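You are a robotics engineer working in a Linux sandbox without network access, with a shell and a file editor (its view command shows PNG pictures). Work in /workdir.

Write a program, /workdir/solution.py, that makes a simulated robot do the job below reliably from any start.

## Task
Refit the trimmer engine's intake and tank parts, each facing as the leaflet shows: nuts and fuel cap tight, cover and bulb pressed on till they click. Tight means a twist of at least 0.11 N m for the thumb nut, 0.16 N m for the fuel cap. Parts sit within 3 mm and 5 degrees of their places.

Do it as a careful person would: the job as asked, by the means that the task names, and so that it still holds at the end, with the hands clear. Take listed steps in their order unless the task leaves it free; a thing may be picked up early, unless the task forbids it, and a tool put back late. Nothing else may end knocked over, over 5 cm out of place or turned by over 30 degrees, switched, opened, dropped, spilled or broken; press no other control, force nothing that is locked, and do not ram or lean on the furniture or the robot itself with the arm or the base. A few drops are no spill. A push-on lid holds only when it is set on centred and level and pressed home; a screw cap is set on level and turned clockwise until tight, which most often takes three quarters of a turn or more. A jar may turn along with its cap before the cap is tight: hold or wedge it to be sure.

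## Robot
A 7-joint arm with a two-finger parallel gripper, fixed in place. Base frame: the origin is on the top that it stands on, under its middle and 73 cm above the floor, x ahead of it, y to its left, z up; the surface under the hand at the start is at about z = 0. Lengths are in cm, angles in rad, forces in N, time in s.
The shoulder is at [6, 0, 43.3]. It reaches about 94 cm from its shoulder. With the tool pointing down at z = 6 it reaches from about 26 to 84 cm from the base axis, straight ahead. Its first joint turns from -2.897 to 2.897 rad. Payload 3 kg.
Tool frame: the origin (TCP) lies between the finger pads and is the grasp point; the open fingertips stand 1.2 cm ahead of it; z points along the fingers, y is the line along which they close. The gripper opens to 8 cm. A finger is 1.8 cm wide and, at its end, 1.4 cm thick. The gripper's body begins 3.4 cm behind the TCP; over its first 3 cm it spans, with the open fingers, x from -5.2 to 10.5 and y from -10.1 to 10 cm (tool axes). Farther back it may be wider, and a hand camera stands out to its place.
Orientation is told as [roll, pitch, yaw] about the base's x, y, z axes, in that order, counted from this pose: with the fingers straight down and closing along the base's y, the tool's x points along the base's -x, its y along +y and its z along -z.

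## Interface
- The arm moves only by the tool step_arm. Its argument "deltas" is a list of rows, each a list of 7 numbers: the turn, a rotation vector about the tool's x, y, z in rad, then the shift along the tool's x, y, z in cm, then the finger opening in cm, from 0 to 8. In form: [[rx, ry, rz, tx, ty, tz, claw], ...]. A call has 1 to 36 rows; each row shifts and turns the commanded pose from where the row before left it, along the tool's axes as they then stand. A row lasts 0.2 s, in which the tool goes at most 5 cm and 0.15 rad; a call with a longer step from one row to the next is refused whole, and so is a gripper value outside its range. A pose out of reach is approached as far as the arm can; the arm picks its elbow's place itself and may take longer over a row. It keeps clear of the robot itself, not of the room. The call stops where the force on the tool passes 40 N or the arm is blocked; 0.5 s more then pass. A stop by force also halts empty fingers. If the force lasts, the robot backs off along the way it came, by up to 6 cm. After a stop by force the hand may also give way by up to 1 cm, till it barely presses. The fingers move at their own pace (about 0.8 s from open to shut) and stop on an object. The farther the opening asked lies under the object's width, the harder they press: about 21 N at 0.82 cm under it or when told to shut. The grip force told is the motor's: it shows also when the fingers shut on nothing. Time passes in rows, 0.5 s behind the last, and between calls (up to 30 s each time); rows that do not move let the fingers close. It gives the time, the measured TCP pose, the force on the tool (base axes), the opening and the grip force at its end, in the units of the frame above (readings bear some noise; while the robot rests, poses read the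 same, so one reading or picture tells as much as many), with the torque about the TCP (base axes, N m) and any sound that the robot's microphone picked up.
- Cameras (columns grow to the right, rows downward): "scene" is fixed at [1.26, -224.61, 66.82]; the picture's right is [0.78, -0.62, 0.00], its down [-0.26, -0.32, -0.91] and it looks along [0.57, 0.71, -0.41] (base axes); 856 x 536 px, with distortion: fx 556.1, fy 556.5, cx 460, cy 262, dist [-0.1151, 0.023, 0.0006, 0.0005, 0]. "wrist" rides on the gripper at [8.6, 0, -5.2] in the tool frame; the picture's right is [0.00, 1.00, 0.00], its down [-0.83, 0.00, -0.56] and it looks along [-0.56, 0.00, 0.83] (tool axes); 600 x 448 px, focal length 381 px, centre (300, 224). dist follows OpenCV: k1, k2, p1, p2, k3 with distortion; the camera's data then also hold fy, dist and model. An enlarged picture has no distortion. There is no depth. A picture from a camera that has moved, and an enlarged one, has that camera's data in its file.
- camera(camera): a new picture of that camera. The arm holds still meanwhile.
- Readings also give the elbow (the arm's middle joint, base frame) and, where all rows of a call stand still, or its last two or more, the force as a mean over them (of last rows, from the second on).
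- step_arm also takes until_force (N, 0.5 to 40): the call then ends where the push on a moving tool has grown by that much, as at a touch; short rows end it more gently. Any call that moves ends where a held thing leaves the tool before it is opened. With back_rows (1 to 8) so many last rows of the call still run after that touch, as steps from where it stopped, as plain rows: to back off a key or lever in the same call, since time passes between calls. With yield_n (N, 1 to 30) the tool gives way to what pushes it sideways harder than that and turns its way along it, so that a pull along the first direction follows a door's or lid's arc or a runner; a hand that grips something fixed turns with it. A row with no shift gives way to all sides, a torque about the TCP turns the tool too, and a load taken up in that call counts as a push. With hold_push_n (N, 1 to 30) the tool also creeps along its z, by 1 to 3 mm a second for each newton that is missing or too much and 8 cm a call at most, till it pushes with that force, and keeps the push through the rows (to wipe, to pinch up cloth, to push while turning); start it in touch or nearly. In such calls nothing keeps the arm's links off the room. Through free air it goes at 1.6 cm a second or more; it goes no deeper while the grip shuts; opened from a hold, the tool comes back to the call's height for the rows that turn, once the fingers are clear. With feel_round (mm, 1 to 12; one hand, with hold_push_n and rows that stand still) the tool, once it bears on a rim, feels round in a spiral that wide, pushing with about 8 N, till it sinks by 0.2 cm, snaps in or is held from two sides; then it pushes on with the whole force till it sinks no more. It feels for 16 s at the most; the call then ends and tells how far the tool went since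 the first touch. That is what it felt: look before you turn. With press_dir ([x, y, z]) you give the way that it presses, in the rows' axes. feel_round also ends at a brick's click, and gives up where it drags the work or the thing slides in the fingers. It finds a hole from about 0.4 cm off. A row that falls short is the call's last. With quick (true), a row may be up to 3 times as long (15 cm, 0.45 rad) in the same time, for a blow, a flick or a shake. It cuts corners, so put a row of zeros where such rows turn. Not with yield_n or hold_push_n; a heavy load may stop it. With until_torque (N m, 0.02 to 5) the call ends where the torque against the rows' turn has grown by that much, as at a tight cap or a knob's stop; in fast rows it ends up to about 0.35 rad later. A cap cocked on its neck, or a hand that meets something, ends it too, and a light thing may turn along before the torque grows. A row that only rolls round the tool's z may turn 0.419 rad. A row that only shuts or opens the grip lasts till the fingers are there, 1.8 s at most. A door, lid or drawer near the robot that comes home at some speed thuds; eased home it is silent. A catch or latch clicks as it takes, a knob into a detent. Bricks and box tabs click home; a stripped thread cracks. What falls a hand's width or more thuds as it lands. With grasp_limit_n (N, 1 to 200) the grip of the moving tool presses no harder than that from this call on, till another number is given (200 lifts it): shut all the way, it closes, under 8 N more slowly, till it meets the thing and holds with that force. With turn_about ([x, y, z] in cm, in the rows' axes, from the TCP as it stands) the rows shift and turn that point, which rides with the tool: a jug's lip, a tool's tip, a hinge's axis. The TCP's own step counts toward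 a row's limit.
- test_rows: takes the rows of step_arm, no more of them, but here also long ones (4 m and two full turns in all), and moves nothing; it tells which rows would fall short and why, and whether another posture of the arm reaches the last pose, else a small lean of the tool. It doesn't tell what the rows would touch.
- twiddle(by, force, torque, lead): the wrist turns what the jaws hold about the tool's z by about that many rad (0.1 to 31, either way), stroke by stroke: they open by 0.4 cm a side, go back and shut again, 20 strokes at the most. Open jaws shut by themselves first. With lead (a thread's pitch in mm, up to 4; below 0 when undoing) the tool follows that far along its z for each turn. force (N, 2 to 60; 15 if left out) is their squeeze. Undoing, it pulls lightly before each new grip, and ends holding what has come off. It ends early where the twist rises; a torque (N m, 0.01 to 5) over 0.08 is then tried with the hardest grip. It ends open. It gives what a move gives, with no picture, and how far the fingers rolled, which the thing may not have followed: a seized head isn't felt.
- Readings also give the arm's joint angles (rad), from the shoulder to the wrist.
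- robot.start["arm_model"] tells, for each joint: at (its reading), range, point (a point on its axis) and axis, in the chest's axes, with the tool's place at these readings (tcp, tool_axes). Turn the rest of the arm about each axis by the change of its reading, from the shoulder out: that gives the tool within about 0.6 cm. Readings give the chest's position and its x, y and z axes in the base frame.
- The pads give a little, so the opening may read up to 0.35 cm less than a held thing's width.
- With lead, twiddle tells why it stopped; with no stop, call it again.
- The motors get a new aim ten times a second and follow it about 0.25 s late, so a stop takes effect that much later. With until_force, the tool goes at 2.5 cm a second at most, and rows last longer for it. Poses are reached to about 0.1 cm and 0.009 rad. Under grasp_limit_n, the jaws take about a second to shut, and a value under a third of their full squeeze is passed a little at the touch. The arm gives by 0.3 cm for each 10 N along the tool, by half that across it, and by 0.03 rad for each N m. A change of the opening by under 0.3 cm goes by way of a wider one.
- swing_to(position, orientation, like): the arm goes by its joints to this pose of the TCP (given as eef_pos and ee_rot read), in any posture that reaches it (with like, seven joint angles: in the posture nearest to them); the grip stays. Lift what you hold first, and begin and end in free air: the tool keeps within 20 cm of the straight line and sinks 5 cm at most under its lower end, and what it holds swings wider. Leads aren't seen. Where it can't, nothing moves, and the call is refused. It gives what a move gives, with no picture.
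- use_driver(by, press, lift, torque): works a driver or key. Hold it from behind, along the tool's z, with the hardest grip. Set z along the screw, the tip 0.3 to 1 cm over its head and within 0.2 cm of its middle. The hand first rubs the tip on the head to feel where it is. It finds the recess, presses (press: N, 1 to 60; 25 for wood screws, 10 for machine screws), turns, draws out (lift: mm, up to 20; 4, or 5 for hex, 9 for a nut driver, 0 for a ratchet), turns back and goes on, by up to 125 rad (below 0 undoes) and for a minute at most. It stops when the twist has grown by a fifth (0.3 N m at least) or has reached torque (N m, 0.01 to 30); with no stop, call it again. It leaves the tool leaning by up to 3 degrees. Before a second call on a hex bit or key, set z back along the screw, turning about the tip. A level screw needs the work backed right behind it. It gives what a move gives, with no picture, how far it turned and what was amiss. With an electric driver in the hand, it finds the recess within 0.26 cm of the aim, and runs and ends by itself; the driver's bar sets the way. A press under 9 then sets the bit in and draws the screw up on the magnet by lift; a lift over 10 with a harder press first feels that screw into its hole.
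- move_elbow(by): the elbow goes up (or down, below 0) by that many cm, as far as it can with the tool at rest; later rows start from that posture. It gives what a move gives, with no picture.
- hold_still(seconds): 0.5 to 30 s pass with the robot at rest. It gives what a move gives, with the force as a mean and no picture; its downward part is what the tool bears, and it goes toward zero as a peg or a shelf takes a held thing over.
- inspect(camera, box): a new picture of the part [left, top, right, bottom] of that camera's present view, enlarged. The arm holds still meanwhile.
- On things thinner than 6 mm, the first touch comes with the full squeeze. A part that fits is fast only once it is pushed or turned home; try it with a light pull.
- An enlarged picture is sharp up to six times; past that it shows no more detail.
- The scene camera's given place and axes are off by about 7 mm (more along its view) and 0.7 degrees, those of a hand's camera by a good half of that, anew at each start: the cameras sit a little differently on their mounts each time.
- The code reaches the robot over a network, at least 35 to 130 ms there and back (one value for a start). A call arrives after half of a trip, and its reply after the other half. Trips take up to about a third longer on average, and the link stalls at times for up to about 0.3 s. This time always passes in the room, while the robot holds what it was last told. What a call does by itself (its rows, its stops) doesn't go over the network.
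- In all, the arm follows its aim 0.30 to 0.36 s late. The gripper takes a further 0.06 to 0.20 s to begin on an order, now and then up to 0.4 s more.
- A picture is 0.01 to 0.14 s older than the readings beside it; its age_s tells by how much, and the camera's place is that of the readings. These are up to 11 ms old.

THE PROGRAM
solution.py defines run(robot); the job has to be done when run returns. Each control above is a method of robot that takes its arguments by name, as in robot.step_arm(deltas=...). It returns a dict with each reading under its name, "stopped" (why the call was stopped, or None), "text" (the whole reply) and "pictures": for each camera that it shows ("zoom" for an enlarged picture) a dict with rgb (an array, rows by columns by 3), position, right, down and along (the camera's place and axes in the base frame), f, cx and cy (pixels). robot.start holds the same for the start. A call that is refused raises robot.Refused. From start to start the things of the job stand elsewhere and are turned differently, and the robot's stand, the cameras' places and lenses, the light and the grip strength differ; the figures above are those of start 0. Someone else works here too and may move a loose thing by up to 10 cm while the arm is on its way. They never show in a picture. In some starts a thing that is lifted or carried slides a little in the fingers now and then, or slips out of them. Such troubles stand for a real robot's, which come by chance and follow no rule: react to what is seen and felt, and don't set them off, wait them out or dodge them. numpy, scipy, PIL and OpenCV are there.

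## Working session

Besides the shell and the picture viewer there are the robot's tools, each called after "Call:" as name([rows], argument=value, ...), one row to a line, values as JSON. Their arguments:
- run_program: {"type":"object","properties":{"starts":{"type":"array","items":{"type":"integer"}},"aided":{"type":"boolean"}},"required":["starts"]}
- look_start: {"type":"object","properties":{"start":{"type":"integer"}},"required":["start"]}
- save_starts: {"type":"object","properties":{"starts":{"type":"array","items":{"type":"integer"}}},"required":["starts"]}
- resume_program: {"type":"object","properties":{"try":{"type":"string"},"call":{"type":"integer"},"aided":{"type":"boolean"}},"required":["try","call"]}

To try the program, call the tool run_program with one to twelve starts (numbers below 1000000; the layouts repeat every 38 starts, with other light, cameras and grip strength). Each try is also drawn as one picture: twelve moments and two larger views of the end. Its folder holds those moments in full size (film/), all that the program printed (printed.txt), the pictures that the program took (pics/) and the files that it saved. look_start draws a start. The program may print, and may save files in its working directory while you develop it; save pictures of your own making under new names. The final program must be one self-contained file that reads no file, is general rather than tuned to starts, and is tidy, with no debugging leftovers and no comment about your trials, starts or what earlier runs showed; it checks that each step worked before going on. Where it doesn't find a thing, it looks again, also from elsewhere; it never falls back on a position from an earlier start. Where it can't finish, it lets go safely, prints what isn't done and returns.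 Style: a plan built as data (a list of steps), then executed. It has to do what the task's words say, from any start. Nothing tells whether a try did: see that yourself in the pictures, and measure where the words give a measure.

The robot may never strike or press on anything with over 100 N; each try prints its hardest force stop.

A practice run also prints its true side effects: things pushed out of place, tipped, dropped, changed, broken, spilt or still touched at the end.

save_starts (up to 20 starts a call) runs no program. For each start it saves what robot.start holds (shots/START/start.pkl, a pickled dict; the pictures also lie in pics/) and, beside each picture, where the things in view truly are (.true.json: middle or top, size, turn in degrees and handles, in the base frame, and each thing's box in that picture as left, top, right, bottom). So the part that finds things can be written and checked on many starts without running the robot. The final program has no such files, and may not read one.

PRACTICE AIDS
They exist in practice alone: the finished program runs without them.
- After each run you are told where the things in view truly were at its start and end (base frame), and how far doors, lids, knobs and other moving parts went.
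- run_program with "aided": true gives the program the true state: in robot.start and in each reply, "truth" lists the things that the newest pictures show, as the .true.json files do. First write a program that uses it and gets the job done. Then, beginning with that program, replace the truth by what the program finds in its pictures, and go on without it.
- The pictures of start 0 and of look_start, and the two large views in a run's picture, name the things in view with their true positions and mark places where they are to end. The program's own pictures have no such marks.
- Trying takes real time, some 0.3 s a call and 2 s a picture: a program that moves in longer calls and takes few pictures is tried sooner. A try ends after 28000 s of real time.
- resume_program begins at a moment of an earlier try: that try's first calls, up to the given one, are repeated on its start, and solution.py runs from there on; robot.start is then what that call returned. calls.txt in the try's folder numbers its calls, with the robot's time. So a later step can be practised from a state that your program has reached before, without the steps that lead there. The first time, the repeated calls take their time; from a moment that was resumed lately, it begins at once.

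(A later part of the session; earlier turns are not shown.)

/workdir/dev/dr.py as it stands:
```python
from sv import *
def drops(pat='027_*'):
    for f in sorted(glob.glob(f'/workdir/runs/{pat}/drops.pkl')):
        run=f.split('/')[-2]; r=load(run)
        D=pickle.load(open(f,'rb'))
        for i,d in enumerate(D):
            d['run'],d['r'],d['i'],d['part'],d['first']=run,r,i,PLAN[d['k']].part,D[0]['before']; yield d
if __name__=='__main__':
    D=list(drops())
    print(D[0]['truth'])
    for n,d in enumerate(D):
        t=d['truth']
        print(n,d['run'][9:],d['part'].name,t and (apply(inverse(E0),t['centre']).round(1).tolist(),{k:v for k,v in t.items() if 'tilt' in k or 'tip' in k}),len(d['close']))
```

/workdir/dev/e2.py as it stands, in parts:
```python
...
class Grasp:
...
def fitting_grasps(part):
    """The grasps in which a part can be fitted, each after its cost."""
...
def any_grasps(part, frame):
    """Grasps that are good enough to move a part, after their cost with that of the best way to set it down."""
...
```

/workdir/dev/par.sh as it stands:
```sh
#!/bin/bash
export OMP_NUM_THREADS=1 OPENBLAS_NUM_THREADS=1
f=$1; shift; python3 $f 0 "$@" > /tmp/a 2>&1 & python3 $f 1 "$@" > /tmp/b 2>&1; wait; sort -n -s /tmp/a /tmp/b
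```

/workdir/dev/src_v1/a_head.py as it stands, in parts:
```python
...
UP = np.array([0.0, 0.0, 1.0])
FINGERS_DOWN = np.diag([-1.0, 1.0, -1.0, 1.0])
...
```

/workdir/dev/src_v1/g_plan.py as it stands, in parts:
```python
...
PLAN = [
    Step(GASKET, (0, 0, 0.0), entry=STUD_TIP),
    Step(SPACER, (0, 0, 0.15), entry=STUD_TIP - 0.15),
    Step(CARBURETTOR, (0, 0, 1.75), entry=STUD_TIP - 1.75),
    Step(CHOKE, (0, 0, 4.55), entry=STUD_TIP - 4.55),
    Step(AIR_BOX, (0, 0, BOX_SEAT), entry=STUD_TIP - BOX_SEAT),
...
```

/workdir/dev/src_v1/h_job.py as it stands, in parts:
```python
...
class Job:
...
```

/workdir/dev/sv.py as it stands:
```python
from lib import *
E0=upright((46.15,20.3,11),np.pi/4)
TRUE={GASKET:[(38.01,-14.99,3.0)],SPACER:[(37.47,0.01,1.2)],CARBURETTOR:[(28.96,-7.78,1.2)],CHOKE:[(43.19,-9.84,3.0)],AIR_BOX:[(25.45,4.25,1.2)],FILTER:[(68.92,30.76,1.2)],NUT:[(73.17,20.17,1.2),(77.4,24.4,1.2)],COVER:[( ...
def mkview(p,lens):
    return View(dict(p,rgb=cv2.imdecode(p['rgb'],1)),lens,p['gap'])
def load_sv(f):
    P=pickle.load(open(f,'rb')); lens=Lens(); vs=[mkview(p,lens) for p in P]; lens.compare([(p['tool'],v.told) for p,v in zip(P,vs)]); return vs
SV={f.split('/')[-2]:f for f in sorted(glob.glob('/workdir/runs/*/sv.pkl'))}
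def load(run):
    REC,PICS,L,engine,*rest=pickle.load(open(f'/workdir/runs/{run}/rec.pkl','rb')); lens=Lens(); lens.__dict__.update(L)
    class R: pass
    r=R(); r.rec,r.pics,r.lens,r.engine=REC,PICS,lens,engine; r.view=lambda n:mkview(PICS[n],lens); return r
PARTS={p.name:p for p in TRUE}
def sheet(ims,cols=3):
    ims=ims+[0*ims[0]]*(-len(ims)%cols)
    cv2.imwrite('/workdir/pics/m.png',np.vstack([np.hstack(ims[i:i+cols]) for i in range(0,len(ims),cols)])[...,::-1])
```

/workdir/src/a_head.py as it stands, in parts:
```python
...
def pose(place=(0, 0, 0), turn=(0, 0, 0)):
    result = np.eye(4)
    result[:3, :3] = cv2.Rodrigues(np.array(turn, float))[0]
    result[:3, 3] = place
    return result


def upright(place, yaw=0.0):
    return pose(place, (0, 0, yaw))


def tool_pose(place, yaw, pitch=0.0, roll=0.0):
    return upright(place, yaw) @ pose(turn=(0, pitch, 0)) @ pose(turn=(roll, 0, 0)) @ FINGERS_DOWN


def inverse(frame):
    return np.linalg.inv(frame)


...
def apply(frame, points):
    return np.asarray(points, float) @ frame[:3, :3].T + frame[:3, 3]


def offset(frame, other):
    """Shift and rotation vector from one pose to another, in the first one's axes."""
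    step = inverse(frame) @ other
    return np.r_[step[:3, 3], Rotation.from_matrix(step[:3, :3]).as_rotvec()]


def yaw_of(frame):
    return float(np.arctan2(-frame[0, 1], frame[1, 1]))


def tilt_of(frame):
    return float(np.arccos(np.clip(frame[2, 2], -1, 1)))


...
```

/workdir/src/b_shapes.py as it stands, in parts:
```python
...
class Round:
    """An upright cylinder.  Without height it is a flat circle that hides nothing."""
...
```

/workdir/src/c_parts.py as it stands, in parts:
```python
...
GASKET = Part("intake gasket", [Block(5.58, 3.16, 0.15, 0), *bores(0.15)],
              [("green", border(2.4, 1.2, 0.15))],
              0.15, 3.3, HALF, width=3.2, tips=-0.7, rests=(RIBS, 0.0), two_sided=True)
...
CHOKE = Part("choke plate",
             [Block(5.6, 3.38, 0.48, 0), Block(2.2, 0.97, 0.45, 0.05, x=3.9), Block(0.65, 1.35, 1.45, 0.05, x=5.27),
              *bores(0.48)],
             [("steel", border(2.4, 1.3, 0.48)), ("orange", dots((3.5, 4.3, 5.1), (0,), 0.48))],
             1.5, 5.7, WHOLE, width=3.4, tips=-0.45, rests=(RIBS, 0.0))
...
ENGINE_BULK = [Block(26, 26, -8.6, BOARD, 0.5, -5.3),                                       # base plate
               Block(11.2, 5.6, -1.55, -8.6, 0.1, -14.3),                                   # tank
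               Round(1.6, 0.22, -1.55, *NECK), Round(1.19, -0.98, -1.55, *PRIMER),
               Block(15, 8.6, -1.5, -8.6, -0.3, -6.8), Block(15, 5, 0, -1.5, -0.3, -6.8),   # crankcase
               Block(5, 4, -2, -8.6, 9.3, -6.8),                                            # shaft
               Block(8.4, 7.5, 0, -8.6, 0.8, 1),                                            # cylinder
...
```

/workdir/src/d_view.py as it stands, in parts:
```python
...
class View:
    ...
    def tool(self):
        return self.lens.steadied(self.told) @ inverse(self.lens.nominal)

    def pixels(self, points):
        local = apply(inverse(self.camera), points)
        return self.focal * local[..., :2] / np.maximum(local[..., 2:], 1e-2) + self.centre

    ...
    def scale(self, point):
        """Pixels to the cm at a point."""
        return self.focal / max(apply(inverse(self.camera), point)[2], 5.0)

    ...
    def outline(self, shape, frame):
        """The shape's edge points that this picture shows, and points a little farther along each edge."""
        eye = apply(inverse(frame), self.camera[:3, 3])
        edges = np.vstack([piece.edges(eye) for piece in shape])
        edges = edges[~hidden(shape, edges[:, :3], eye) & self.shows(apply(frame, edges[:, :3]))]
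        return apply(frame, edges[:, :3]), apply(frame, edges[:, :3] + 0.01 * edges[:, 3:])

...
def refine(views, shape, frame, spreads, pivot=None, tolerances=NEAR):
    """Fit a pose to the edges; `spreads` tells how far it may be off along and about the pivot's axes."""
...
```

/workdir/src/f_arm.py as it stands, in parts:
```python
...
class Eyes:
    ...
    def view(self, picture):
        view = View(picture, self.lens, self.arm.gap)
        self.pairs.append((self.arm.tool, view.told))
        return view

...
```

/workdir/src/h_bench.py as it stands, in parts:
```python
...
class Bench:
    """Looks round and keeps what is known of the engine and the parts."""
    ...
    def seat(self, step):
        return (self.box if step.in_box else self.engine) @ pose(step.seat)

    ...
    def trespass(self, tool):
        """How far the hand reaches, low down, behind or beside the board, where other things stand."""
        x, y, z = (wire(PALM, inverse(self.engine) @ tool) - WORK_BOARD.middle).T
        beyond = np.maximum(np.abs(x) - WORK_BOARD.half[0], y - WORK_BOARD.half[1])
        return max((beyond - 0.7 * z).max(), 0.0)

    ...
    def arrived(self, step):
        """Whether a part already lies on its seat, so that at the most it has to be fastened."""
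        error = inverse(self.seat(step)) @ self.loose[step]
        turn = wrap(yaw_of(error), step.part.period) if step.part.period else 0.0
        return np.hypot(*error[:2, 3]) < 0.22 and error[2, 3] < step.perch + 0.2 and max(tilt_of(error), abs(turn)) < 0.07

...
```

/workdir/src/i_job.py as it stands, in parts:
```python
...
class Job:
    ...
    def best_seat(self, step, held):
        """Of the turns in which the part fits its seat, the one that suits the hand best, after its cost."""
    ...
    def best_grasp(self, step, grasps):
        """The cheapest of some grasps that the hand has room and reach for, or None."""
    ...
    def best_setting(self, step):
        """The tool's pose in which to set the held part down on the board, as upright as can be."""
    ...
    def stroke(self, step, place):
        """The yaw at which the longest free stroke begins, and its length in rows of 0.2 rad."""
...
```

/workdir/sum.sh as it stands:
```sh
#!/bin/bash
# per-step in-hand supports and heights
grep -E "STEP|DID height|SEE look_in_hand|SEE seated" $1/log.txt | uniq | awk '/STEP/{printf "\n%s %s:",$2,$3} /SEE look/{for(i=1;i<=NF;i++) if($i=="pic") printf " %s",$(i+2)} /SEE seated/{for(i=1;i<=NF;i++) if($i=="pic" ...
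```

```bash
cd /workdir/dev && cat > g1.py <<'E'
from dr import *
class FA:
    aim=tool_pose((50,15,25),.6); gap=3
    def reaches(self,w): return True
def mkjob(engine,loose):
    job=Job.__new__(Job); job.arm=FA(); job.bench=b=Bench(job.arm,None); job.tried=[]; b.engine=b.box=engine; b.loose=loose
    b.stands=[upright(TRUE[p][0],np.pi/4) for p in (GASKET,CHOKE)]; return job
def tell(g,f):
    t=f@g.tool; o=offset(upright(t[:3,3],yaw_of(t)),t@FINGERS_DOWN)[3:]
    return f'w{g.width:.1f} p{g.play} yaw{yaw_of(t)-np.pi/4:.1f} roll{o[0]:.2f} lean{o[1]:.2f}'
if __name__=='__main__':
  D=list(drops())
  if sys.argv[1]=='0':
    for k,step in enumerate(PLAN):
        job=mkjob(E0,{s:upright(TRUE[s.part][1 if i==6 else 0],np.pi/4) for i,s in enumerate(PLAN) if i>=k}); job.bench.done=PLAN[:k]; t=time.time(); part=step.part
        g=job.best_grasp(step,[(c+(job.best_seat(step,inverse(g.tool))[0] if part.period else 0),g) for c,g in fitting_grasps(part)])
        print(-1,part.name,tell(g,job.bench.loose[step]),round(job.best_seat(step,inverse(g.tool))[0],2),f'tres {job.bench.trespass(job.bench.loose[step]@g.tool):.1f} {time.time()-t:.0f}s', job.stroke(step,job.bench.seat(step)[:3,3]+(step.perch+part.tips+1.2)*UP) if step.twist else '')
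  for n,d in list(enumerate(D))[int(sys.argv[1])::2]:
    if not d['close']: continue
    step=PLAN[d['k']]; part=step.part; f=pickle.load(open(f'fits/f{n}.pkl','rb'))
    if n in (20,35,49): f=f@pose(part.height*UP,(np.pi,0,0))
    if n==20: f=refine([d['r'].view(k) for k in d['close']],part.shape,f,(1,1,1,.3,.3,.3),None,FAR)
    job=mkjob(d['r'].engine,{**{PLAN[k]:v for k,v in d['loose'].items()},step:f}); t=time.time()
    if job.bench.arrived(step): print(n,part.name,'ARRIVED'); continue
    g=job.best_grasp(step,[(c+(job.best_seat(step,inverse(g.tool))[0] if part.period else 0),g) for c,g in fitting_grasps(part)])
    s='fit '+tell(g,f) if g else None
    if not g:
        g=job.best_grasp(step,any_grasps(part,f)); s='NONE'
        if g:
            job.held=inverse(g.tool); job.arm.gap=g.width; tool=job.best_setting(step)
            s='MOVE '+tell(g,f)+f' -> tilt {np.degrees(tilt_of(tool@job.held)):.0f} '+tell(Grasp(tool,0),np.eye(4))[9:]+f' at {apply(inverse(E0),tool[:3,3]).round(0)[:2]}'
    print(n,part.name[-8:],round(np.degrees(tilt_of(f))),s,f'{time.time()-t:.0f}s',flush=True)
E
./par.sh g1.py
```

```text
-1 intake gasket w3.2 p1.6 yaw0.0 roll0.00 lean0.00 0.0 tres 0.0 0s 
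-1 spacer block w3.2 p1.6 yaw0.0 roll0.00 lean0.00 0.0 tres 0.0 0s 
-1 carburettor w5.4 p1.6 yaw-1.6 roll0.00 lean0.00 0.05 tres 0.0 0s 
-1 choke plate w3.4 p1.6 yaw0.0 roll0.00 lean0.00 0.0 tres 0.0 0s 
-1 air box w5.4 p1.6 yaw0.0 roll-0.00 lean0.30 0.0 tres 0.1 0s 
-1 thumb nut w1.5 p1.6 yaw-0.3 roll0.00 lean0.00 0.05 tres 0.0 0s (np.float64(3.666426798081879), 24)
-1 thumb nut w1.5 p1.6 yaw-0.3 roll0.00 lean0.00 0.05 tres 0.0 0s (np.float64(3.6386413013557766), 24)
-1 air filter w4.1 p1.6 yaw0.0 roll0.00 lean0.00 0.0 tres 0.0 0s 
-1 filter cover w5.4 p1.6 yaw0.0 roll0.00 lean0.00 0.0 tres 0.0 0s 
-1 fuel strainer w3.0 p1.6 yaw-0.5 roll-0.00 lean-0.50 9.0 tres 0.0 0s 
-1 primer bulb w2.4 p1.6 yaw-0.3 roll0.00 lean-0.20 0.0 tres 0.0 0s 
-1 fuel cap w4.2 p1.6 yaw-0.3 roll0.00 lean-0.40 0.15 tres 0.0 0s (np.float64(3.3534018382579274), 17)
0 mer bulb 130 MOVE w2.4 p1.6 yaw1.1 roll0.00 lean-0.40 -> tilt 52  yaw-2.0 roll-0.00 lean0.95 at [-17.   2.] 2s
1 e gasket 16 fit w3.2 p1.6 yaw-0.0 roll-0.00 lean-0.17 0s
2 strainer 2 fit w3.0 p1.6 yaw-0.4 roll-0.02 lean0.01 0s
3 humb nut 49 NONE 24s
4 r filter 0 fit w4.1 p1.6 yaw0.0 roll-0.00 lean-0.00 0s
5 burettor 0 fit w5.4 p1.6 yaw-1.6 roll0.00 lean-0.00 0s
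6 air box 162 MOVE w5.4 p1.6 yaw-1.8 roll0.08 lean-0.50 -> tilt 88  yaw0.4 roll-0.00 lean1.40 at [-32.  -4.] 2s
7 humb nut 1 fit w1.5 p1.6 yaw-0.2 roll0.02 lean-0.01 0s
8 ke plate 24 fit w3.4 p0.8 yaw0.0 roll-0.35 lean0.24 0s
9 r filter 0 fit w4.1 p1.6 yaw-0.0 roll0.00 lean0.30 0s
10 ke plate 1 MOVE w1.4 p1.6 yaw-0.2 roll-0.01 lean-0.00 -> tilt 0  yaw0.0 roll0.00 lean0.00 at [ 24. -10.] 1s
12 humb nut 1 MOVE w1.6 p1.6 yaw-0.7 roll-0.00 lean0.60 -> tilt 1  yaw-1.6 roll-0.00 lean0.60 at [-17. -17.] 11s
13 strainer 179 MOVE w3.1 p1.6 yaw-1.8 roll-0.01 lean1.00 -> tilt 96  yaw1.2 roll-0.00 lean-0.45 at [ 19. -16.] 3s
14 humb nut 1 fit w1.5 p1.6 yaw0.3 roll-0.00 lean-0.01 0s
15 intake gasket ARRIVED
16 er block 0 fit w3.2 p1.6 yaw0.0 roll0.00 lean-0.00 0s
17 burettor 52 fit w5.4 p1.6 yaw1.4 roll-0.00 lean0.91 0s
18 burettor 23 MOVE w5.8 p1.6 yaw-1.0 roll-0.26 lean-0.00 -> tilt 0  yaw-2.7 roll-0.00 lean0.30 at [-32. -10.] 2s
20 air box 11 fit w5.4 p1.6 yaw0.0 roll-0.00 lean-0.19 0s
21 e gasket 0 MOVE w3.2 p1.6 yaw0.0 roll-0.00 lean-0.10 -> tilt 9  yaw0.0 roll-0.00 lean0.05 at [-20.   1.] 2s
22 er block 20 fit w3.2 p1.6 yaw0.0 roll-0.00 lean-0.35 0s
23 air filter ARRIVED
24 er cover 0 fit w5.4 p1.6 yaw0.0 roll-0.00 lean0.00 0s
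25 burettor 0 fit w5.4 p1.6 yaw-1.8 roll-0.00 lean0.01 0s
26 er block 1 fit w3.2 p1.6 yaw0.0 roll-0.01 lean-0.00 0s
27 humb nut 2 MOVE w1.6 p1.6 yaw-0.7 roll-0.00 lean0.70 -> tilt 2  yaw0.4 roll-0.00 lean0.70 at [-23. -12.] 16s
28 humb nut 91 MOVE w1.5 p1.6 yaw1.6 roll-0.00 lean-0.50 -> tilt 13  yaw2.0 roll0.00 lean0.85 at [-18. -12.] 2s
29 er cover 0 fit w5.4 p1.6 yaw0.0 roll0.00 lean0.00 0s
30 strainer 1 fit w3.0 p1.6 yaw-0.2 roll-0.01 lean-0.02 0s
31 mer bulb 1 NONE 16s
32 air box 180 MOVE w5.4 p1.6 yaw-0.2 roll-0.00 lean-0.60 -> tilt 60  yaw0.4 roll0.00 lean1.50 at [-32.   3.] 1s
33 r filter 13 fit w4.1 p0.4 yaw-1.1 roll-0.21 lean-0.00 0s
34 air box 163 MOVE w5.4 p1.6 yaw0.8 roll-0.20 lean0.80 -> tilt 95  yaw-3.5 roll0.00 lean-0.90 at [-26.   2.] 2s
35 fuel cap 1 fit w4.2 p1.6 yaw0.1 roll-0.01 lean-0.12 0s
36 ke plate 169 MOVE w3.4 p1.6 yaw0.2 roll-0.03 lean-0.40 -> tilt 69  yaw0.4 roll-0.00 lean1.35 at [-30.   2.] 1s
37 mer bulb 103 MOVE w2.4 p1.6 yaw-0.5 roll0.00 lean-0.40 -> tilt 29  yaw1.2 roll-0.00 lean0.90 at [ 22. -14.] 2s
38 burettor 25 fit w5.4 p1.6 yaw-1.7 roll0.01 lean0.44 0s
39 e gasket 0 fit w3.2 p1.6 yaw0.0 roll-0.00 lean-0.00 0s
40 er cover 17 fit w5.4 p1.6 yaw-0.1 roll-0.09 lean0.29 0s
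41 strainer 78 fit w3.0 p1.6 yaw-1.8 roll0.04 lean0.96 0s
42 primer bulb ARRIVED
43 ke plate 178 MOVE w3.4 p1.6 yaw-0.6 roll0.02 lean-0.30 -> tilt 79  yaw-1.2 roll-0.00 lean1.50 at [-17. -17.] 1s
44 burettor 0 MOVE w5.8 p1.6 yaw0.0 roll-0.00 lean-0.00 -> tilt 0  yaw0.0 roll0.00 lean0.00 at [-32. -10.] 2s
45 r filter 0 MOVE w7.5 p1.6 yaw-0.1 roll-0.00 lean-0.00 -> tilt 0  yaw-1.2 roll0.00 lean0.00 at [ 22. -10.] 1s
46 e gasket 0 MOVE w3.2 p1.6 yaw0.0 roll-0.00 lean-0.10 -> tilt 6  yaw0.0 roll0.00 lean0.00 at [ 25. -11.] 2s
47 er cover 19 fit w5.4 p1.6 yaw-3.3 roll-0.28 lean-0.27 0s
48 air box 17 fit w5.4 p1.6 yaw-0.1 roll0.24 lean-0.16 0s
49 humb nut 1 fit w1.5 p1.6 yaw-3.8 roll0.00 lean-0.28 0s
```

```bash
cd /workdir && for r in runs/028_*; do ./sum.sh $r | grep -E "fuel|primer" | tr '\n' ' ' | cut -c1-260; echo; done; cd dev; cat > v5.py <<'E'
from dr import *
D=list(drops()); d=D[24]; r=d['r']
AX=pose((0,-6.8,-4.3),(0,np.pi/2,0))
BAR=[Round(4.3,-2.9,-7.7),Round(3.4,2.6,-2.9),Round(3.8,3.6,2.6),Round(3.3,5.2,3.6),Round(2.2,7.0,5.2),Round(1.3,11,7)]
def ov(v):
    c=v.pixels(apply(r.engine,(1,-6,-4))); k=896/(30*v.scale(apply(r.engine,(1,-6,-4))))
    M=np.array([[k,0,448-k*c[0]],[0,k,448-k*c[1]]]); im=cv2.warpAffine((255*(v.rgb/255)**.6).astype(np.uint8),M,(896,896),flags=cv2.INTER_CUBIC)
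    for sh,f,col in ((BAR,r.engine@AX,(0,255,255)),([ENGINE_BULK[i] for i in (1,7,8,9)],r.engine,(255,0,255))):
      for p in v.pixels(v.outline(sh,f)[0]): cv2.circle(im,tuple(((M@[*p,1])*16).astype(int)),16,col,-1,cv2.LINE_AA,4)
    return im
sheet([ov(r.view(d['first'][k])) for k in (6,5)],2)
E
python3 v5.py
```

```text
fuel strainer: 0.74 0.75 0.65 0.66 h=0.54 S=0.6 primer bulb: 0.8 0.82 0.8 0.83 h=0.76 0.79 0.82 h=0.03 S=0.82 fuel cap: 0.77 0.78 0.82 0.84 h=2.45 0.77 0.77 h=0.61 S=0.91 

fuel strainer: 0.7 0.72 0.59 0.66 h=0.55 S=0.62 primer bulb: 0.83 0.84 0.8 0.83 h=0.04 S=0.8 fuel cap: 0.7 0.77 0.78 0.83 h=0.64 S=0.82 

fuel strainer: 0.69 0.7 0.69 0.69 h=0.54 S=0.67 primer bulb: 0.82 0.84 0.8 0.81 h=0.03 S=0.86 fuel cap: 0.74 0.75 0.83 0.85 h=2.45 0.82 0.85 h=0.61 S=0.91 


fuel strainer: 0.69 0.68 0.58 0.61 h=0.51 S=0.61 primer bulb: 0.87 0.88 0.78 0.8 h=-0.01 S=0.85 fuel cap: 0.7 0.71 0.82 0.83 h=0.62 S=0.9 


fuel strainer: 0.69 0.71 0.6 0.64 h=0.49 S=0.62 primer bulb: 0.83 0.87 0.81 0.84 h=0.03 S=0.83 fuel cap: 0.67 0.75 0.76 0.85 h=0.62 S=0.89 


fuel strainer: 0.67 0.68 0.6 0.64 h=0.55 S=0.62 primer bulb: 0.83 0.84 0.8 0.84 h=0.76 0.81 0.83 h=-0.02 S=0.81 fuel cap: 0.68 0.75 0.51 0.66 h=1.20 0.65 0.81 h=1.46 0.79 0.66 h=0.53 S=0.89 

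fuel strainer: 0.66 0.67 0.72 0.73 h=0.48 S=0.61 primer bulb: 0.82 0.85 0.82 0.82 h=0.84 0.79 0.8 h=0.02 S=0.8 fuel cap: 0.72 0.74 0.81 0.83 h=1.57 0.82 0.83 h=1.58 0.81 0.83 h=0.61 S=0.88 

fuel strainer: 0.72 0.81 0.66 0.74 h=0.47 S=0.62 primer bulb: 0.89 0.78 0.83 0.77 h=0.02 S=0.78 fuel cap: 0.81 0.58 0.78 0.82 h=0.61 S=0.92 

fuel strainer: 0.72 0.76 0.69 0.71 h=0.53 S=0.61 primer bulb: 0.84 0.88 0.79 0.82 h=0.03 S=0.82 fuel cap: 0.79 0.81 0.83 0.85 h=0.62 S=0.86 
```

View /workdir/pics/m.png

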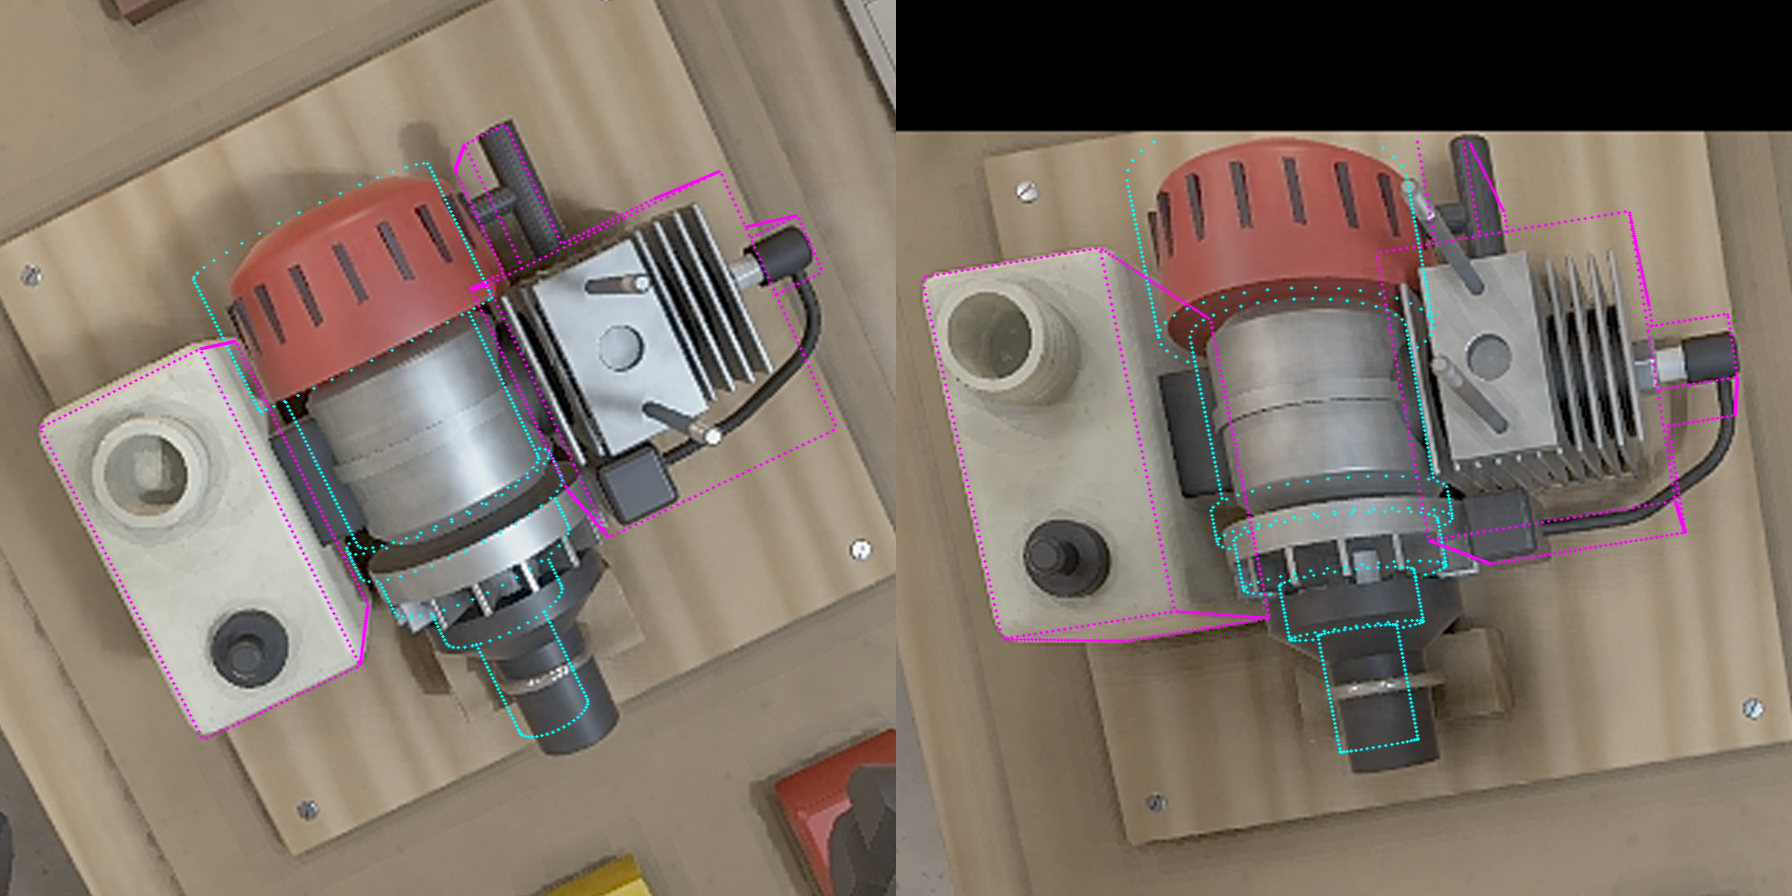

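```bash
cd /workdir && ls . src dev && wc -l src/*.py && cat src/a_head.py src/b_shapes.py src/c_parts.py
```

```text
.:
dev
lg.sh
mk.sh
mkt.sh
pics
runs
shots
solution.py
src
start0
sum.sh
tab.py

dev:
aided.py
ba0.py
base0.py
bias8.pkl
cal1.py
cal2.py
col.py
d_view_old.py
dims.py
dims2.py
dims3.py
dims4.py
dr.py
drops.py
e1.py
e2.py
ed.py
exp1.py
exp10.py
exp11.py
exp12.py
exp2.py
exp3.py
exp4.py
exp5.py
exp6.py
exp7.py
exp8.py
exp9.py
exp_common.py
f1.py
f2.py
f3.py
f4.py
fitdim.py
fits
g1.py
geo.py
lib.py
mont.py
par.sh
show.py
src_v1
sv.py
t1.py
t2.py
t3.py
t4.py
t5.py
t6.py
t7.py
t8.py
t9.py
trace.py
tw.py
v1.py
v2.py
v3.py
v4.py
v5.py
x8.npy
x8b.npy
x8c.npy

src:
a_head.py
b_shapes.py
c_parts.py
d_view.py
e_find.py
e_stray.py
f_arm.py
g_grasp.py
g_plan.py
h_bench.py
i_job.py
   70 src/a_head.py
  166 src/b_shapes.py
  133 src/c_parts.py
  254 src/d_view.py
   60 src/e_find.py
  112 src/e_stray.py
  208 src/f_arm.py
   94 src/g_grasp.py
   32 src/g_plan.py
  178 src/h_bench.py
  352 src/i_job.py
 1659 total
"""Refit the trimmer engine's intake and tank parts in the leaflet's order.

Lengths are in cm, angles in rad, forces in N.  A pose is a 4 x 4 matrix.
"""
from contextlib import suppress
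from dataclasses import dataclass, replace
from functools import cached_property, lru_cache
from itertools import cycle, product

import cv2
import numpy as np
from numpy.lib.stride_tricks import sliding_window_view
from scipy.spatial.transform import Rotation


# ---------------------------------------------------------------- poses

UP = np.array([0.0, 0.0, 1.0])
FINGERS_DOWN = np.diag([-1.0, 1.0, -1.0, 1.0])


def pose(place=(0, 0, 0), turn=(0, 0, 0)):
    result = np.eye(4)
    result[:3, :3] = cv2.Rodrigues(np.array(turn, float))[0]
    result[:3, 3] = place
    return result


def upright(place, yaw=0.0):
    return pose(place, (0, 0, yaw))


def tool_pose(place, yaw, pitch=0.0, roll=0.0):
    return upright(place, yaw) @ pose(turn=(0, pitch, 0)) @ pose(turn=(roll, 0, 0)) @ FINGERS_DOWN


def inverse(frame):
    return np.linalg.inv(frame)


def shifted(frame, by):
    return pose(by) @ frame


def apply(frame, points):
    return np.asarray(points, float) @ frame[:3, :3].T + frame[:3, 3]


def offset(frame, other):
    """Shift and rotation vector from one pose to another, in the first one's axes."""
    step = inverse(frame) @ other
    return np.r_[step[:3, 3], Rotation.from_matrix(step[:3, :3]).as_rotvec()]


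def yaw_of(frame):
    return float(np.arctan2(-frame[0, 1], frame[1, 1]))


def tilt_of(frame):
    return float(np.arccos(np.clip(frame[2, 2], -1, 1)))


def first_of(pair):
    return pair[0]


def wrap(angle, period=2 * np.pi):
    return (angle + period / 2) % period - period / 2


# ---------------------------------------------------------------- shapes

MESH = 0.4      # between the points that stand for a solid when room is measured


def line(start, end, spacing=0.2, margin=0.12):
    """Points along an edge, short of its ends; each row holds place and direction."""
    start, end = np.array(start, float), np.array(end, float)
    length = np.linalg.norm(end - start)
    if length < 3 * margin:
        return np.zeros((0, 6))
    way = (end - start) / length
    steps = np.linspace(margin, length - margin, int(length / spacing + 0.25) + 1)
    return np.c_[start + steps[:, None] * way, np.tile(way, (len(steps), 1))]


def ring(radius, level, x=0.0, y=0.0, count=10):
    angles = np.linspace(0, 2 * np.pi, count, endpoint=False)
    return np.c_[x + radius * np.cos(angles), y + radius * np.sin(angles), np.full(count, level)]


def slab(origins, rays, low, high):
    """Where rays enter and leave the space between two parallel planes."""
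    rays = np.where(np.abs(rays) < 1e-9, 1e-9, rays)
    first, second = (low - origins) / rays, (high - origins) / rays
    return np.minimum(first, second), np.maximum(first, second)


@dataclass
class Block:
    """A box.  Without height it is a flat outline that hides nothing."""
    length: float
    width: float
    top: float
    bottom: float = None
    x: float = 0.0
    y: float = 0.0

    @cached_property
    def corner_pairs(self):
        corners = [(self.x + a * self.length / 2, self.y + b * self.width / 2)
                   for a, b in ((1, 1), (-1, 1), (-1, -1), (1, -1))]
        pairs = []
        for here, there in zip(corners, corners[1:] + corners[:1]):
            pairs.append(((*here, self.top), (*there, self.top)))
            if self.bottom is not None:
                pairs += [((*here, self.bottom), (*there, self.bottom)), ((*here, self.bottom), (*here, self.top))]
        return np.array(pairs)

    @cached_property
    def lines(self):
        return np.vstack([line(start, end) for start, end in self.corner_pairs])

    @cached_property
    def wire(self):
        return np.vstack([np.linspace(start, end, int(np.linalg.norm(end - start) / MESH) + 2)
                          for start, end in self.corner_pairs])

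    @cached_property
    def middle(self):
        return np.array([self.x, self.y, (self.top + self.bottom) / 2])

    @cached_property
    def half(self):
        return np.array([self.length, self.width, self.top - self.bottom]) / 2

    def edges(self, eye):
        return self.lines

    def hides(self, points, eye, grow):
        enter, leave = slab(points - self.middle, eye - points, -self.half - grow, self.half + grow)
        return np.maximum(enter.max(1), 0) < np.minimum(leave.min(1), 1)

    def distance(self, points):
        return np.maximum.reduce([np.abs(points[:, n] - self.middle[n]) - self.half[n] for n in range(3)])


@dataclass
class Round:
    """An upright cylinder.  Without height it is a flat circle that hides nothing."""
    radius: float
    top: float
    bottom: float = None
    x: float = 0.0
    y: float = 0.0

    @cached_property
    def wire(self):
        levels = np.linspace(self.bottom, self.top, int((self.top - self.bottom) / max(MESH, self.radius / 2)) + 2)
        return np.vstack([ring(self.radius, level, self.x, self.y, 24) for level in levels])

    def edges(self, eye):
        angles = np.linspace(0, 2 * np.pi, 20 if self.radius < 0.45 else 40, endpoint=False)
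        cos, sin = np.cos(angles), np.sin(angles)
        levels = [self.top] if self.bottom is None else [self.top, self.bottom]
        rows = [np.c_[self.x + self.radius * cos, self.y + self.radius * sin, z + 0 * cos, -sin, cos, 0 * cos]
                for z in levels]
        away = np.hypot(eye[0] - self.x, eye[1] - self.y)
        if self.bottom is not None and away > self.radius + 0.2 * abs(eye[2] - self.top):
            for side in (1, -1):
                angle = np.arctan2(eye[1] - self.y, eye[0] - self.x) + side * np.arccos(self.radius / away)
                foot = (self.x + self.radius * np.cos(angle), self.y + self.radius * np.sin(angle))
                rows.append(line((*foot, self.bottom), (*foot, self.top), 0.15))
        return np.vstack(rows)

    def hides(self, points, eye, grow):
        rays, starts = eye - points, points[:, :2] - (self.x, self.y)
        square = (rays[:, :2] ** 2).sum(1) + 1e-12
        nearest = -(starts * rays[:, :2]).sum(1) / square
        spread = nearest ** 2 - ((starts ** 2).sum(1) - (self.radius + grow) ** 2) / square
        spread = np.sqrt(np.maximum(spread, 0))
        enter, leave = slab(points[:, 2], rays[:, 2], self.bottom - grow, self.top + grow)
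        return np.maximum(np.maximum(enter, nearest - spread), 0) < np.minimum(leave, nearest + spread)

    def distance(self, points):
        return np.maximum.reduce([np.hypot(points[:, 0] - self.x, points[:, 1] - self.y) - self.radius,
                                  points[:, 2] - self.top, self.bottom - points[:, 2]])


class Dome(Round):
    """A cylinder that ends in a half ball; only its outline is drawn."""

    def edges(self, eye):
        middle = np.array([self.x, self.y, self.top - self.radius])
        sight = (eye - middle) / np.linalg.norm(eye - middle)
        side = np.cross(UP + (1e-6, 0, 0), sight)
        side /= np.linalg.norm(side)
        angles = np.linspace(0, np.pi, 24)[:, None]
        outward = np.cos(angles) * side + np.sin(angles) * np.cross(sight, side)
        return np.vstack([np.c_[middle + self.radius * outward, np.cross(sight, outward)],
                          Round(self.radius, self.bottom, None, self.x, self.y).edges(eye)])

    def hides(self, points, eye, grow):
        middle = np.array([self.x, self.y, self.top - self.radius])
        rays = (eye - points) / np.linalg.norm(eye - points, axis=1, keepdims=True)
        ball = np.linalg.norm(np.cross(middle - points, rays), axis=1) < self.radius - 0.03
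        return ball | Round(self.radius, middle[2], self.bottom, self.x, self.y).hides(points, eye, grow)


def solids(shape):
    return [piece for piece in shape if piece.bottom is not None]


def hidden(shape, points, eye, grow=-0.01):
    result = np.zeros(len(points), bool)
    for piece in solids(shape):
        result |= piece.hides(points, eye, grow)
    return result


def distances(shape, frame, points):
    """From a shape to each point; below zero inside it."""
    local = apply(inverse(frame), points)
    return np.minimum.reduce([piece.distance(local) for piece in solids(shape)])


def wire(shape, frame=np.eye(4)):
    """Points along the edges of a shape's solids, corners included."""
    return apply(frame, np.vstack([piece.wire for piece in solids(shape)]))


def skeleton(shape, frame):
    """Points spread over all that is drawn of a shape."""
    return apply(frame, np.vstack([piece.edges(100 * UP)[::3, :3] for piece in shape]))


# ---------------------------------------------------------------- the kit

@dataclass(eq=False)
class Part:
    """A part in its own frame: origin in the middle of its underside, x along its stud holes."""
    name: str
    shape: list
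    marks: list             # (colour, points that show it)
    height: float
    radius: float           # of a circle round all of it
    period: float           # the turn after which it looks the same again; 0 if it is round
    width: float = 0.0      # between the pads
    tips: float = 0.0       # height of the fingertips over its underside
    across: float = 0.0     # yaw of the hand against it
    rests: tuple = (0.0,)   # heights over the work board at which it may lie
    two_sided: bool = False     # it is the same again when turned over about its y
    rim: tuple = ()             # solids that it takes up beyond those that are drawn

    @cached_property
    def bulk(self):
        return [*solids(self.shape), *self.rim]

    @cached_property
    def middle(self):
        return (wire(self.bulk).min(0) + wire(self.bulk).max(0)) / 2

    @cached_property
    def core(self):
        """Some points well inside it."""
        points = np.vstack([0.7 * piece.wire + 0.3 * piece.wire.mean(0) for piece in solids(self.shape)[:2]])
        return points[np.linspace(0, len(points) - 1, 37).astype(int)]


def bores(top, holes=((0.32, 2.0), (0.32, -2.0), (0.65, 0.0))):
    return [Round(radius, level, x=x) for radius, x in holes for level in (top, 0)]


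def dots(xs, ys, level):
    return np.array([(x, y, level) for x in xs for y in ys], float)


def border(x, y, level):
    return np.vstack([dots((-x, -x / 3, x / 3, x), (-y, y), level), dots((-x, x), (-y / 2, y / 2), level)])


HALF, WHOLE = np.pi, 2 * np.pi
RIBS = 1.8

GASKET = Part("intake gasket", [Block(5.58, 3.16, 0.15, 0), *bores(0.15)],
              [("green", border(2.4, 1.2, 0.15))],
              0.15, 3.3, HALF, width=3.2, tips=-0.7, rests=(RIBS, 0.0), two_sided=True)
SPACER = Part("spacer block", [Block(5.58, 3.18, 1.6, 0), *bores(1.6)],
              [("maroon", border(2.4, 1.2, 1.6))],
              1.6, 3.3, HALF, width=3.2, tips=0.4, two_sided=True)
CARBURETTOR = Part("carburettor",
                   [Block(5.38, 3.18, 2.8, 0), Block(3.37, 3.88, 2.57, 0.23), Block(0.6, 0.65, 1.7, 1.1, y=2.27),
                    *[Block(0.38, 1.25, 1.59, 1.21, x, -2.57) for x in (-0.8, 0.8)], *bores(2.8)],
                   [("steel", border(2.3, 1.2, 2.8)), ("brass", dots((-0.85, 0.85), (-2.5, -2.8), 1.4))],
                   2.8, 3.3, WHOLE, width=5.4, tips=1.0, across=np.pi / 2, two_sided=True)
CHOKE = Part("choke plate",
             [Block(5.6, 3.38, 0.48, 0), Block(2.2, 0.97, 0.45, 0.05, x=3.9), Block(0.65, 1.35, 1.45, 0.05, x=5.27),
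              *bores(0.48)],
             [("steel", border(2.4, 1.3, 0.48)), ("orange", dots((3.5, 4.3, 5.1), (0,), 0.48))],
             1.5, 5.7, WHOLE, width=3.4, tips=-0.45, rests=(RIBS, 0.0))
AIR_BOX = Part("air box", [Block(8.77, 5.37, 0.8, 0), Block(8.2, 4.78, 1.38), Block(7.82, 4.42, 1.38), *bores(0.8)],
               [("black", border(3.9, 2.2, 0.8)), ("black", dots((-3, -1, 1, 3), (-1, 1), 0.8))],
               1.4, 5.2, HALF, width=5.4, tips=0.12, rim=(Block(8.2, 4.78, 1.38, 0.8),))
NUT = Part("thumb nut", [Round(0.75, 1.8, 0.3), Round(0.8, 0.25, 0.03), Round(0.74, 0), *bores(1.8, ((0.28, 0),))],
           [("brass", ring(0.5, 1.8))],
           1.8, 0.8, 0.0, width=1.5, tips=0.85)
FILTER = Part("air filter", [Block(7.48, 4.08, 2.0, 0), *bores(2.0, ((0.98, 2.0), (0.98, -2.0)))],
              [("yellow", border(3.3, 1.6, 2.0))],
              2.0, 4.3, HALF, width=4.1, tips=0.85, two_sided=True)
COVER = Part("filter cover",
             [Block(8.74, 5.34, 2.6, 0), Block(8.3, 4.9, 2.82), Block(8.3, 4.9, 0),
              *[Block(0.285, 3.0, 2.84, x=0.675 * slot) for slot in range(-4, 5)]],
             [("red", border(3.8, 2.1, 2.8))],
             2.8, 5.2, HALF, width=5.4, tips=0.9)
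STRAINER = Part("fuel strainer", [Round(1.55, 2.5, 1.67), Round(1.16, 1.67, 0), Round(1.04, 2.5)],
                [("white", ring(1.26, 2.5))],
                2.5, 1.6, 0.0, width=3.05, tips=1.2)
BULB = Part("primer bulb", [Round(1.19, 1.22, 0), Dome(0.98, 2.71, 1.22)],
            [("blue", ring(0.6, 2.0))],
            2.7, 1.2, 0.0, width=2.35, tips=0.15)
CAP = Part("fuel cap", [Round(2.15, 2.68, 0), Round(1.75, 0)],
           [("black", ring(1.7, 2.7)), ("black", ring(0.8, 2.7))],
           2.9, 2.2, 0.0, width=4.25, tips=0.9, rim=(Round(1.5, 2.9, 2.68),))

# The engine's frame: origin in the intake port, x towards the drive shaft, y away from the tank.
STUD_TIP = 6.8
NECK = (-2.8, -14.3)
PRIMER = (3.6, -14.3)
BOARD = -9.8
BOARD_TOP = 1.2     # over the bench

INTAKE = [Block(5.58, 3.18, 0), Round(0.66, 0), Round(0.228, 6.7, 0, x=2.0), Round(0.228, 6.7, 0, x=-2.0)]
TANK = [Round(1.6, 0.22, None, *NECK), Round(1.24, 0.22, None, *NECK),
        Round(1.19, -0.98, -1.56, *PRIMER), Round(0.57, -0.18, -0.98, *PRIMER)]
ENGINE = Part("trimmer engine", INTAKE + TANK,
              [("black", ring(0.7, -1.0, *PRIMER)), ("cream", ring(1.75, -1.5, *PRIMER)),
               ("cream", dots((-4.6, -1.0, 1.0), (-16.4, -12.2), -1.5)),
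               ("red", dots((-3.6, -6.8), (-7.8, -6.8, -5.8), -0.5)), ("steel", dots((-1.2, 1.2), (-1.1, 1.1), 0))],
              0.0, 18.0, WHOLE)
ENGINE_BULK = [Block(26, 26, -8.6, BOARD, 0.5, -5.3),                                       # base plate
               Block(11.2, 5.6, -1.55, -8.6, 0.1, -14.3),                                   # tank
               Round(1.6, 0.22, -1.55, *NECK), Round(1.19, -0.98, -1.55, *PRIMER),
               Block(15, 8.6, -1.5, -8.6, -0.3, -6.8), Block(15, 5, 0, -1.5, -0.3, -6.8),   # crankcase
               Block(5, 4, -2, -8.6, 9.3, -6.8),                                            # shaft
               Block(8.4, 7.5, 0, -8.6, 0.8, 1),                                            # cylinder
               Block(4.5, 1.4, -2, -8.6, -5.3, -0.7), Block(2, 3, -3, -8.6, 0, 5.8),        # starter grip, plug
               Round(0.25, STUD_TIP, 0, x=2.0), Round(0.25, STUD_TIP, 0, x=-2.0)]
WORK_BOARD = Block(76, 34, BOARD, BOARD - BOARD_TOP, y=-6.7)
BENCH_TOP = Block(120, 70, BOARD - BOARD_TOP, BOARD - 10)

# The two ribs that a thin part rests on, in that part's frame.
STAND = [Block(0.7, 2.5, 0, -RIBS, x) for x in (-1.25, 1.25)]


@lru_cache
def fingers(gap):
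    """In the tool's frame."""
    return [piece for side in (1, -1)
            for piece in (Block(1.8, 1.45, 1.2, -1.0, y=side * (gap / 2 + 0.725)),
                          Block(2.1, 2.0, -1.0, -3.4, y=side * (gap / 2 + 1.6)))]


PALM = [Block(6.6, 20.2, -3.3, -14), Block(15.7, 10, -3.3, -14, x=2.65), Round(6.0, -14, -28)]


def hand(gap):
    return fingers(round(gap, 1)) + PALM
```

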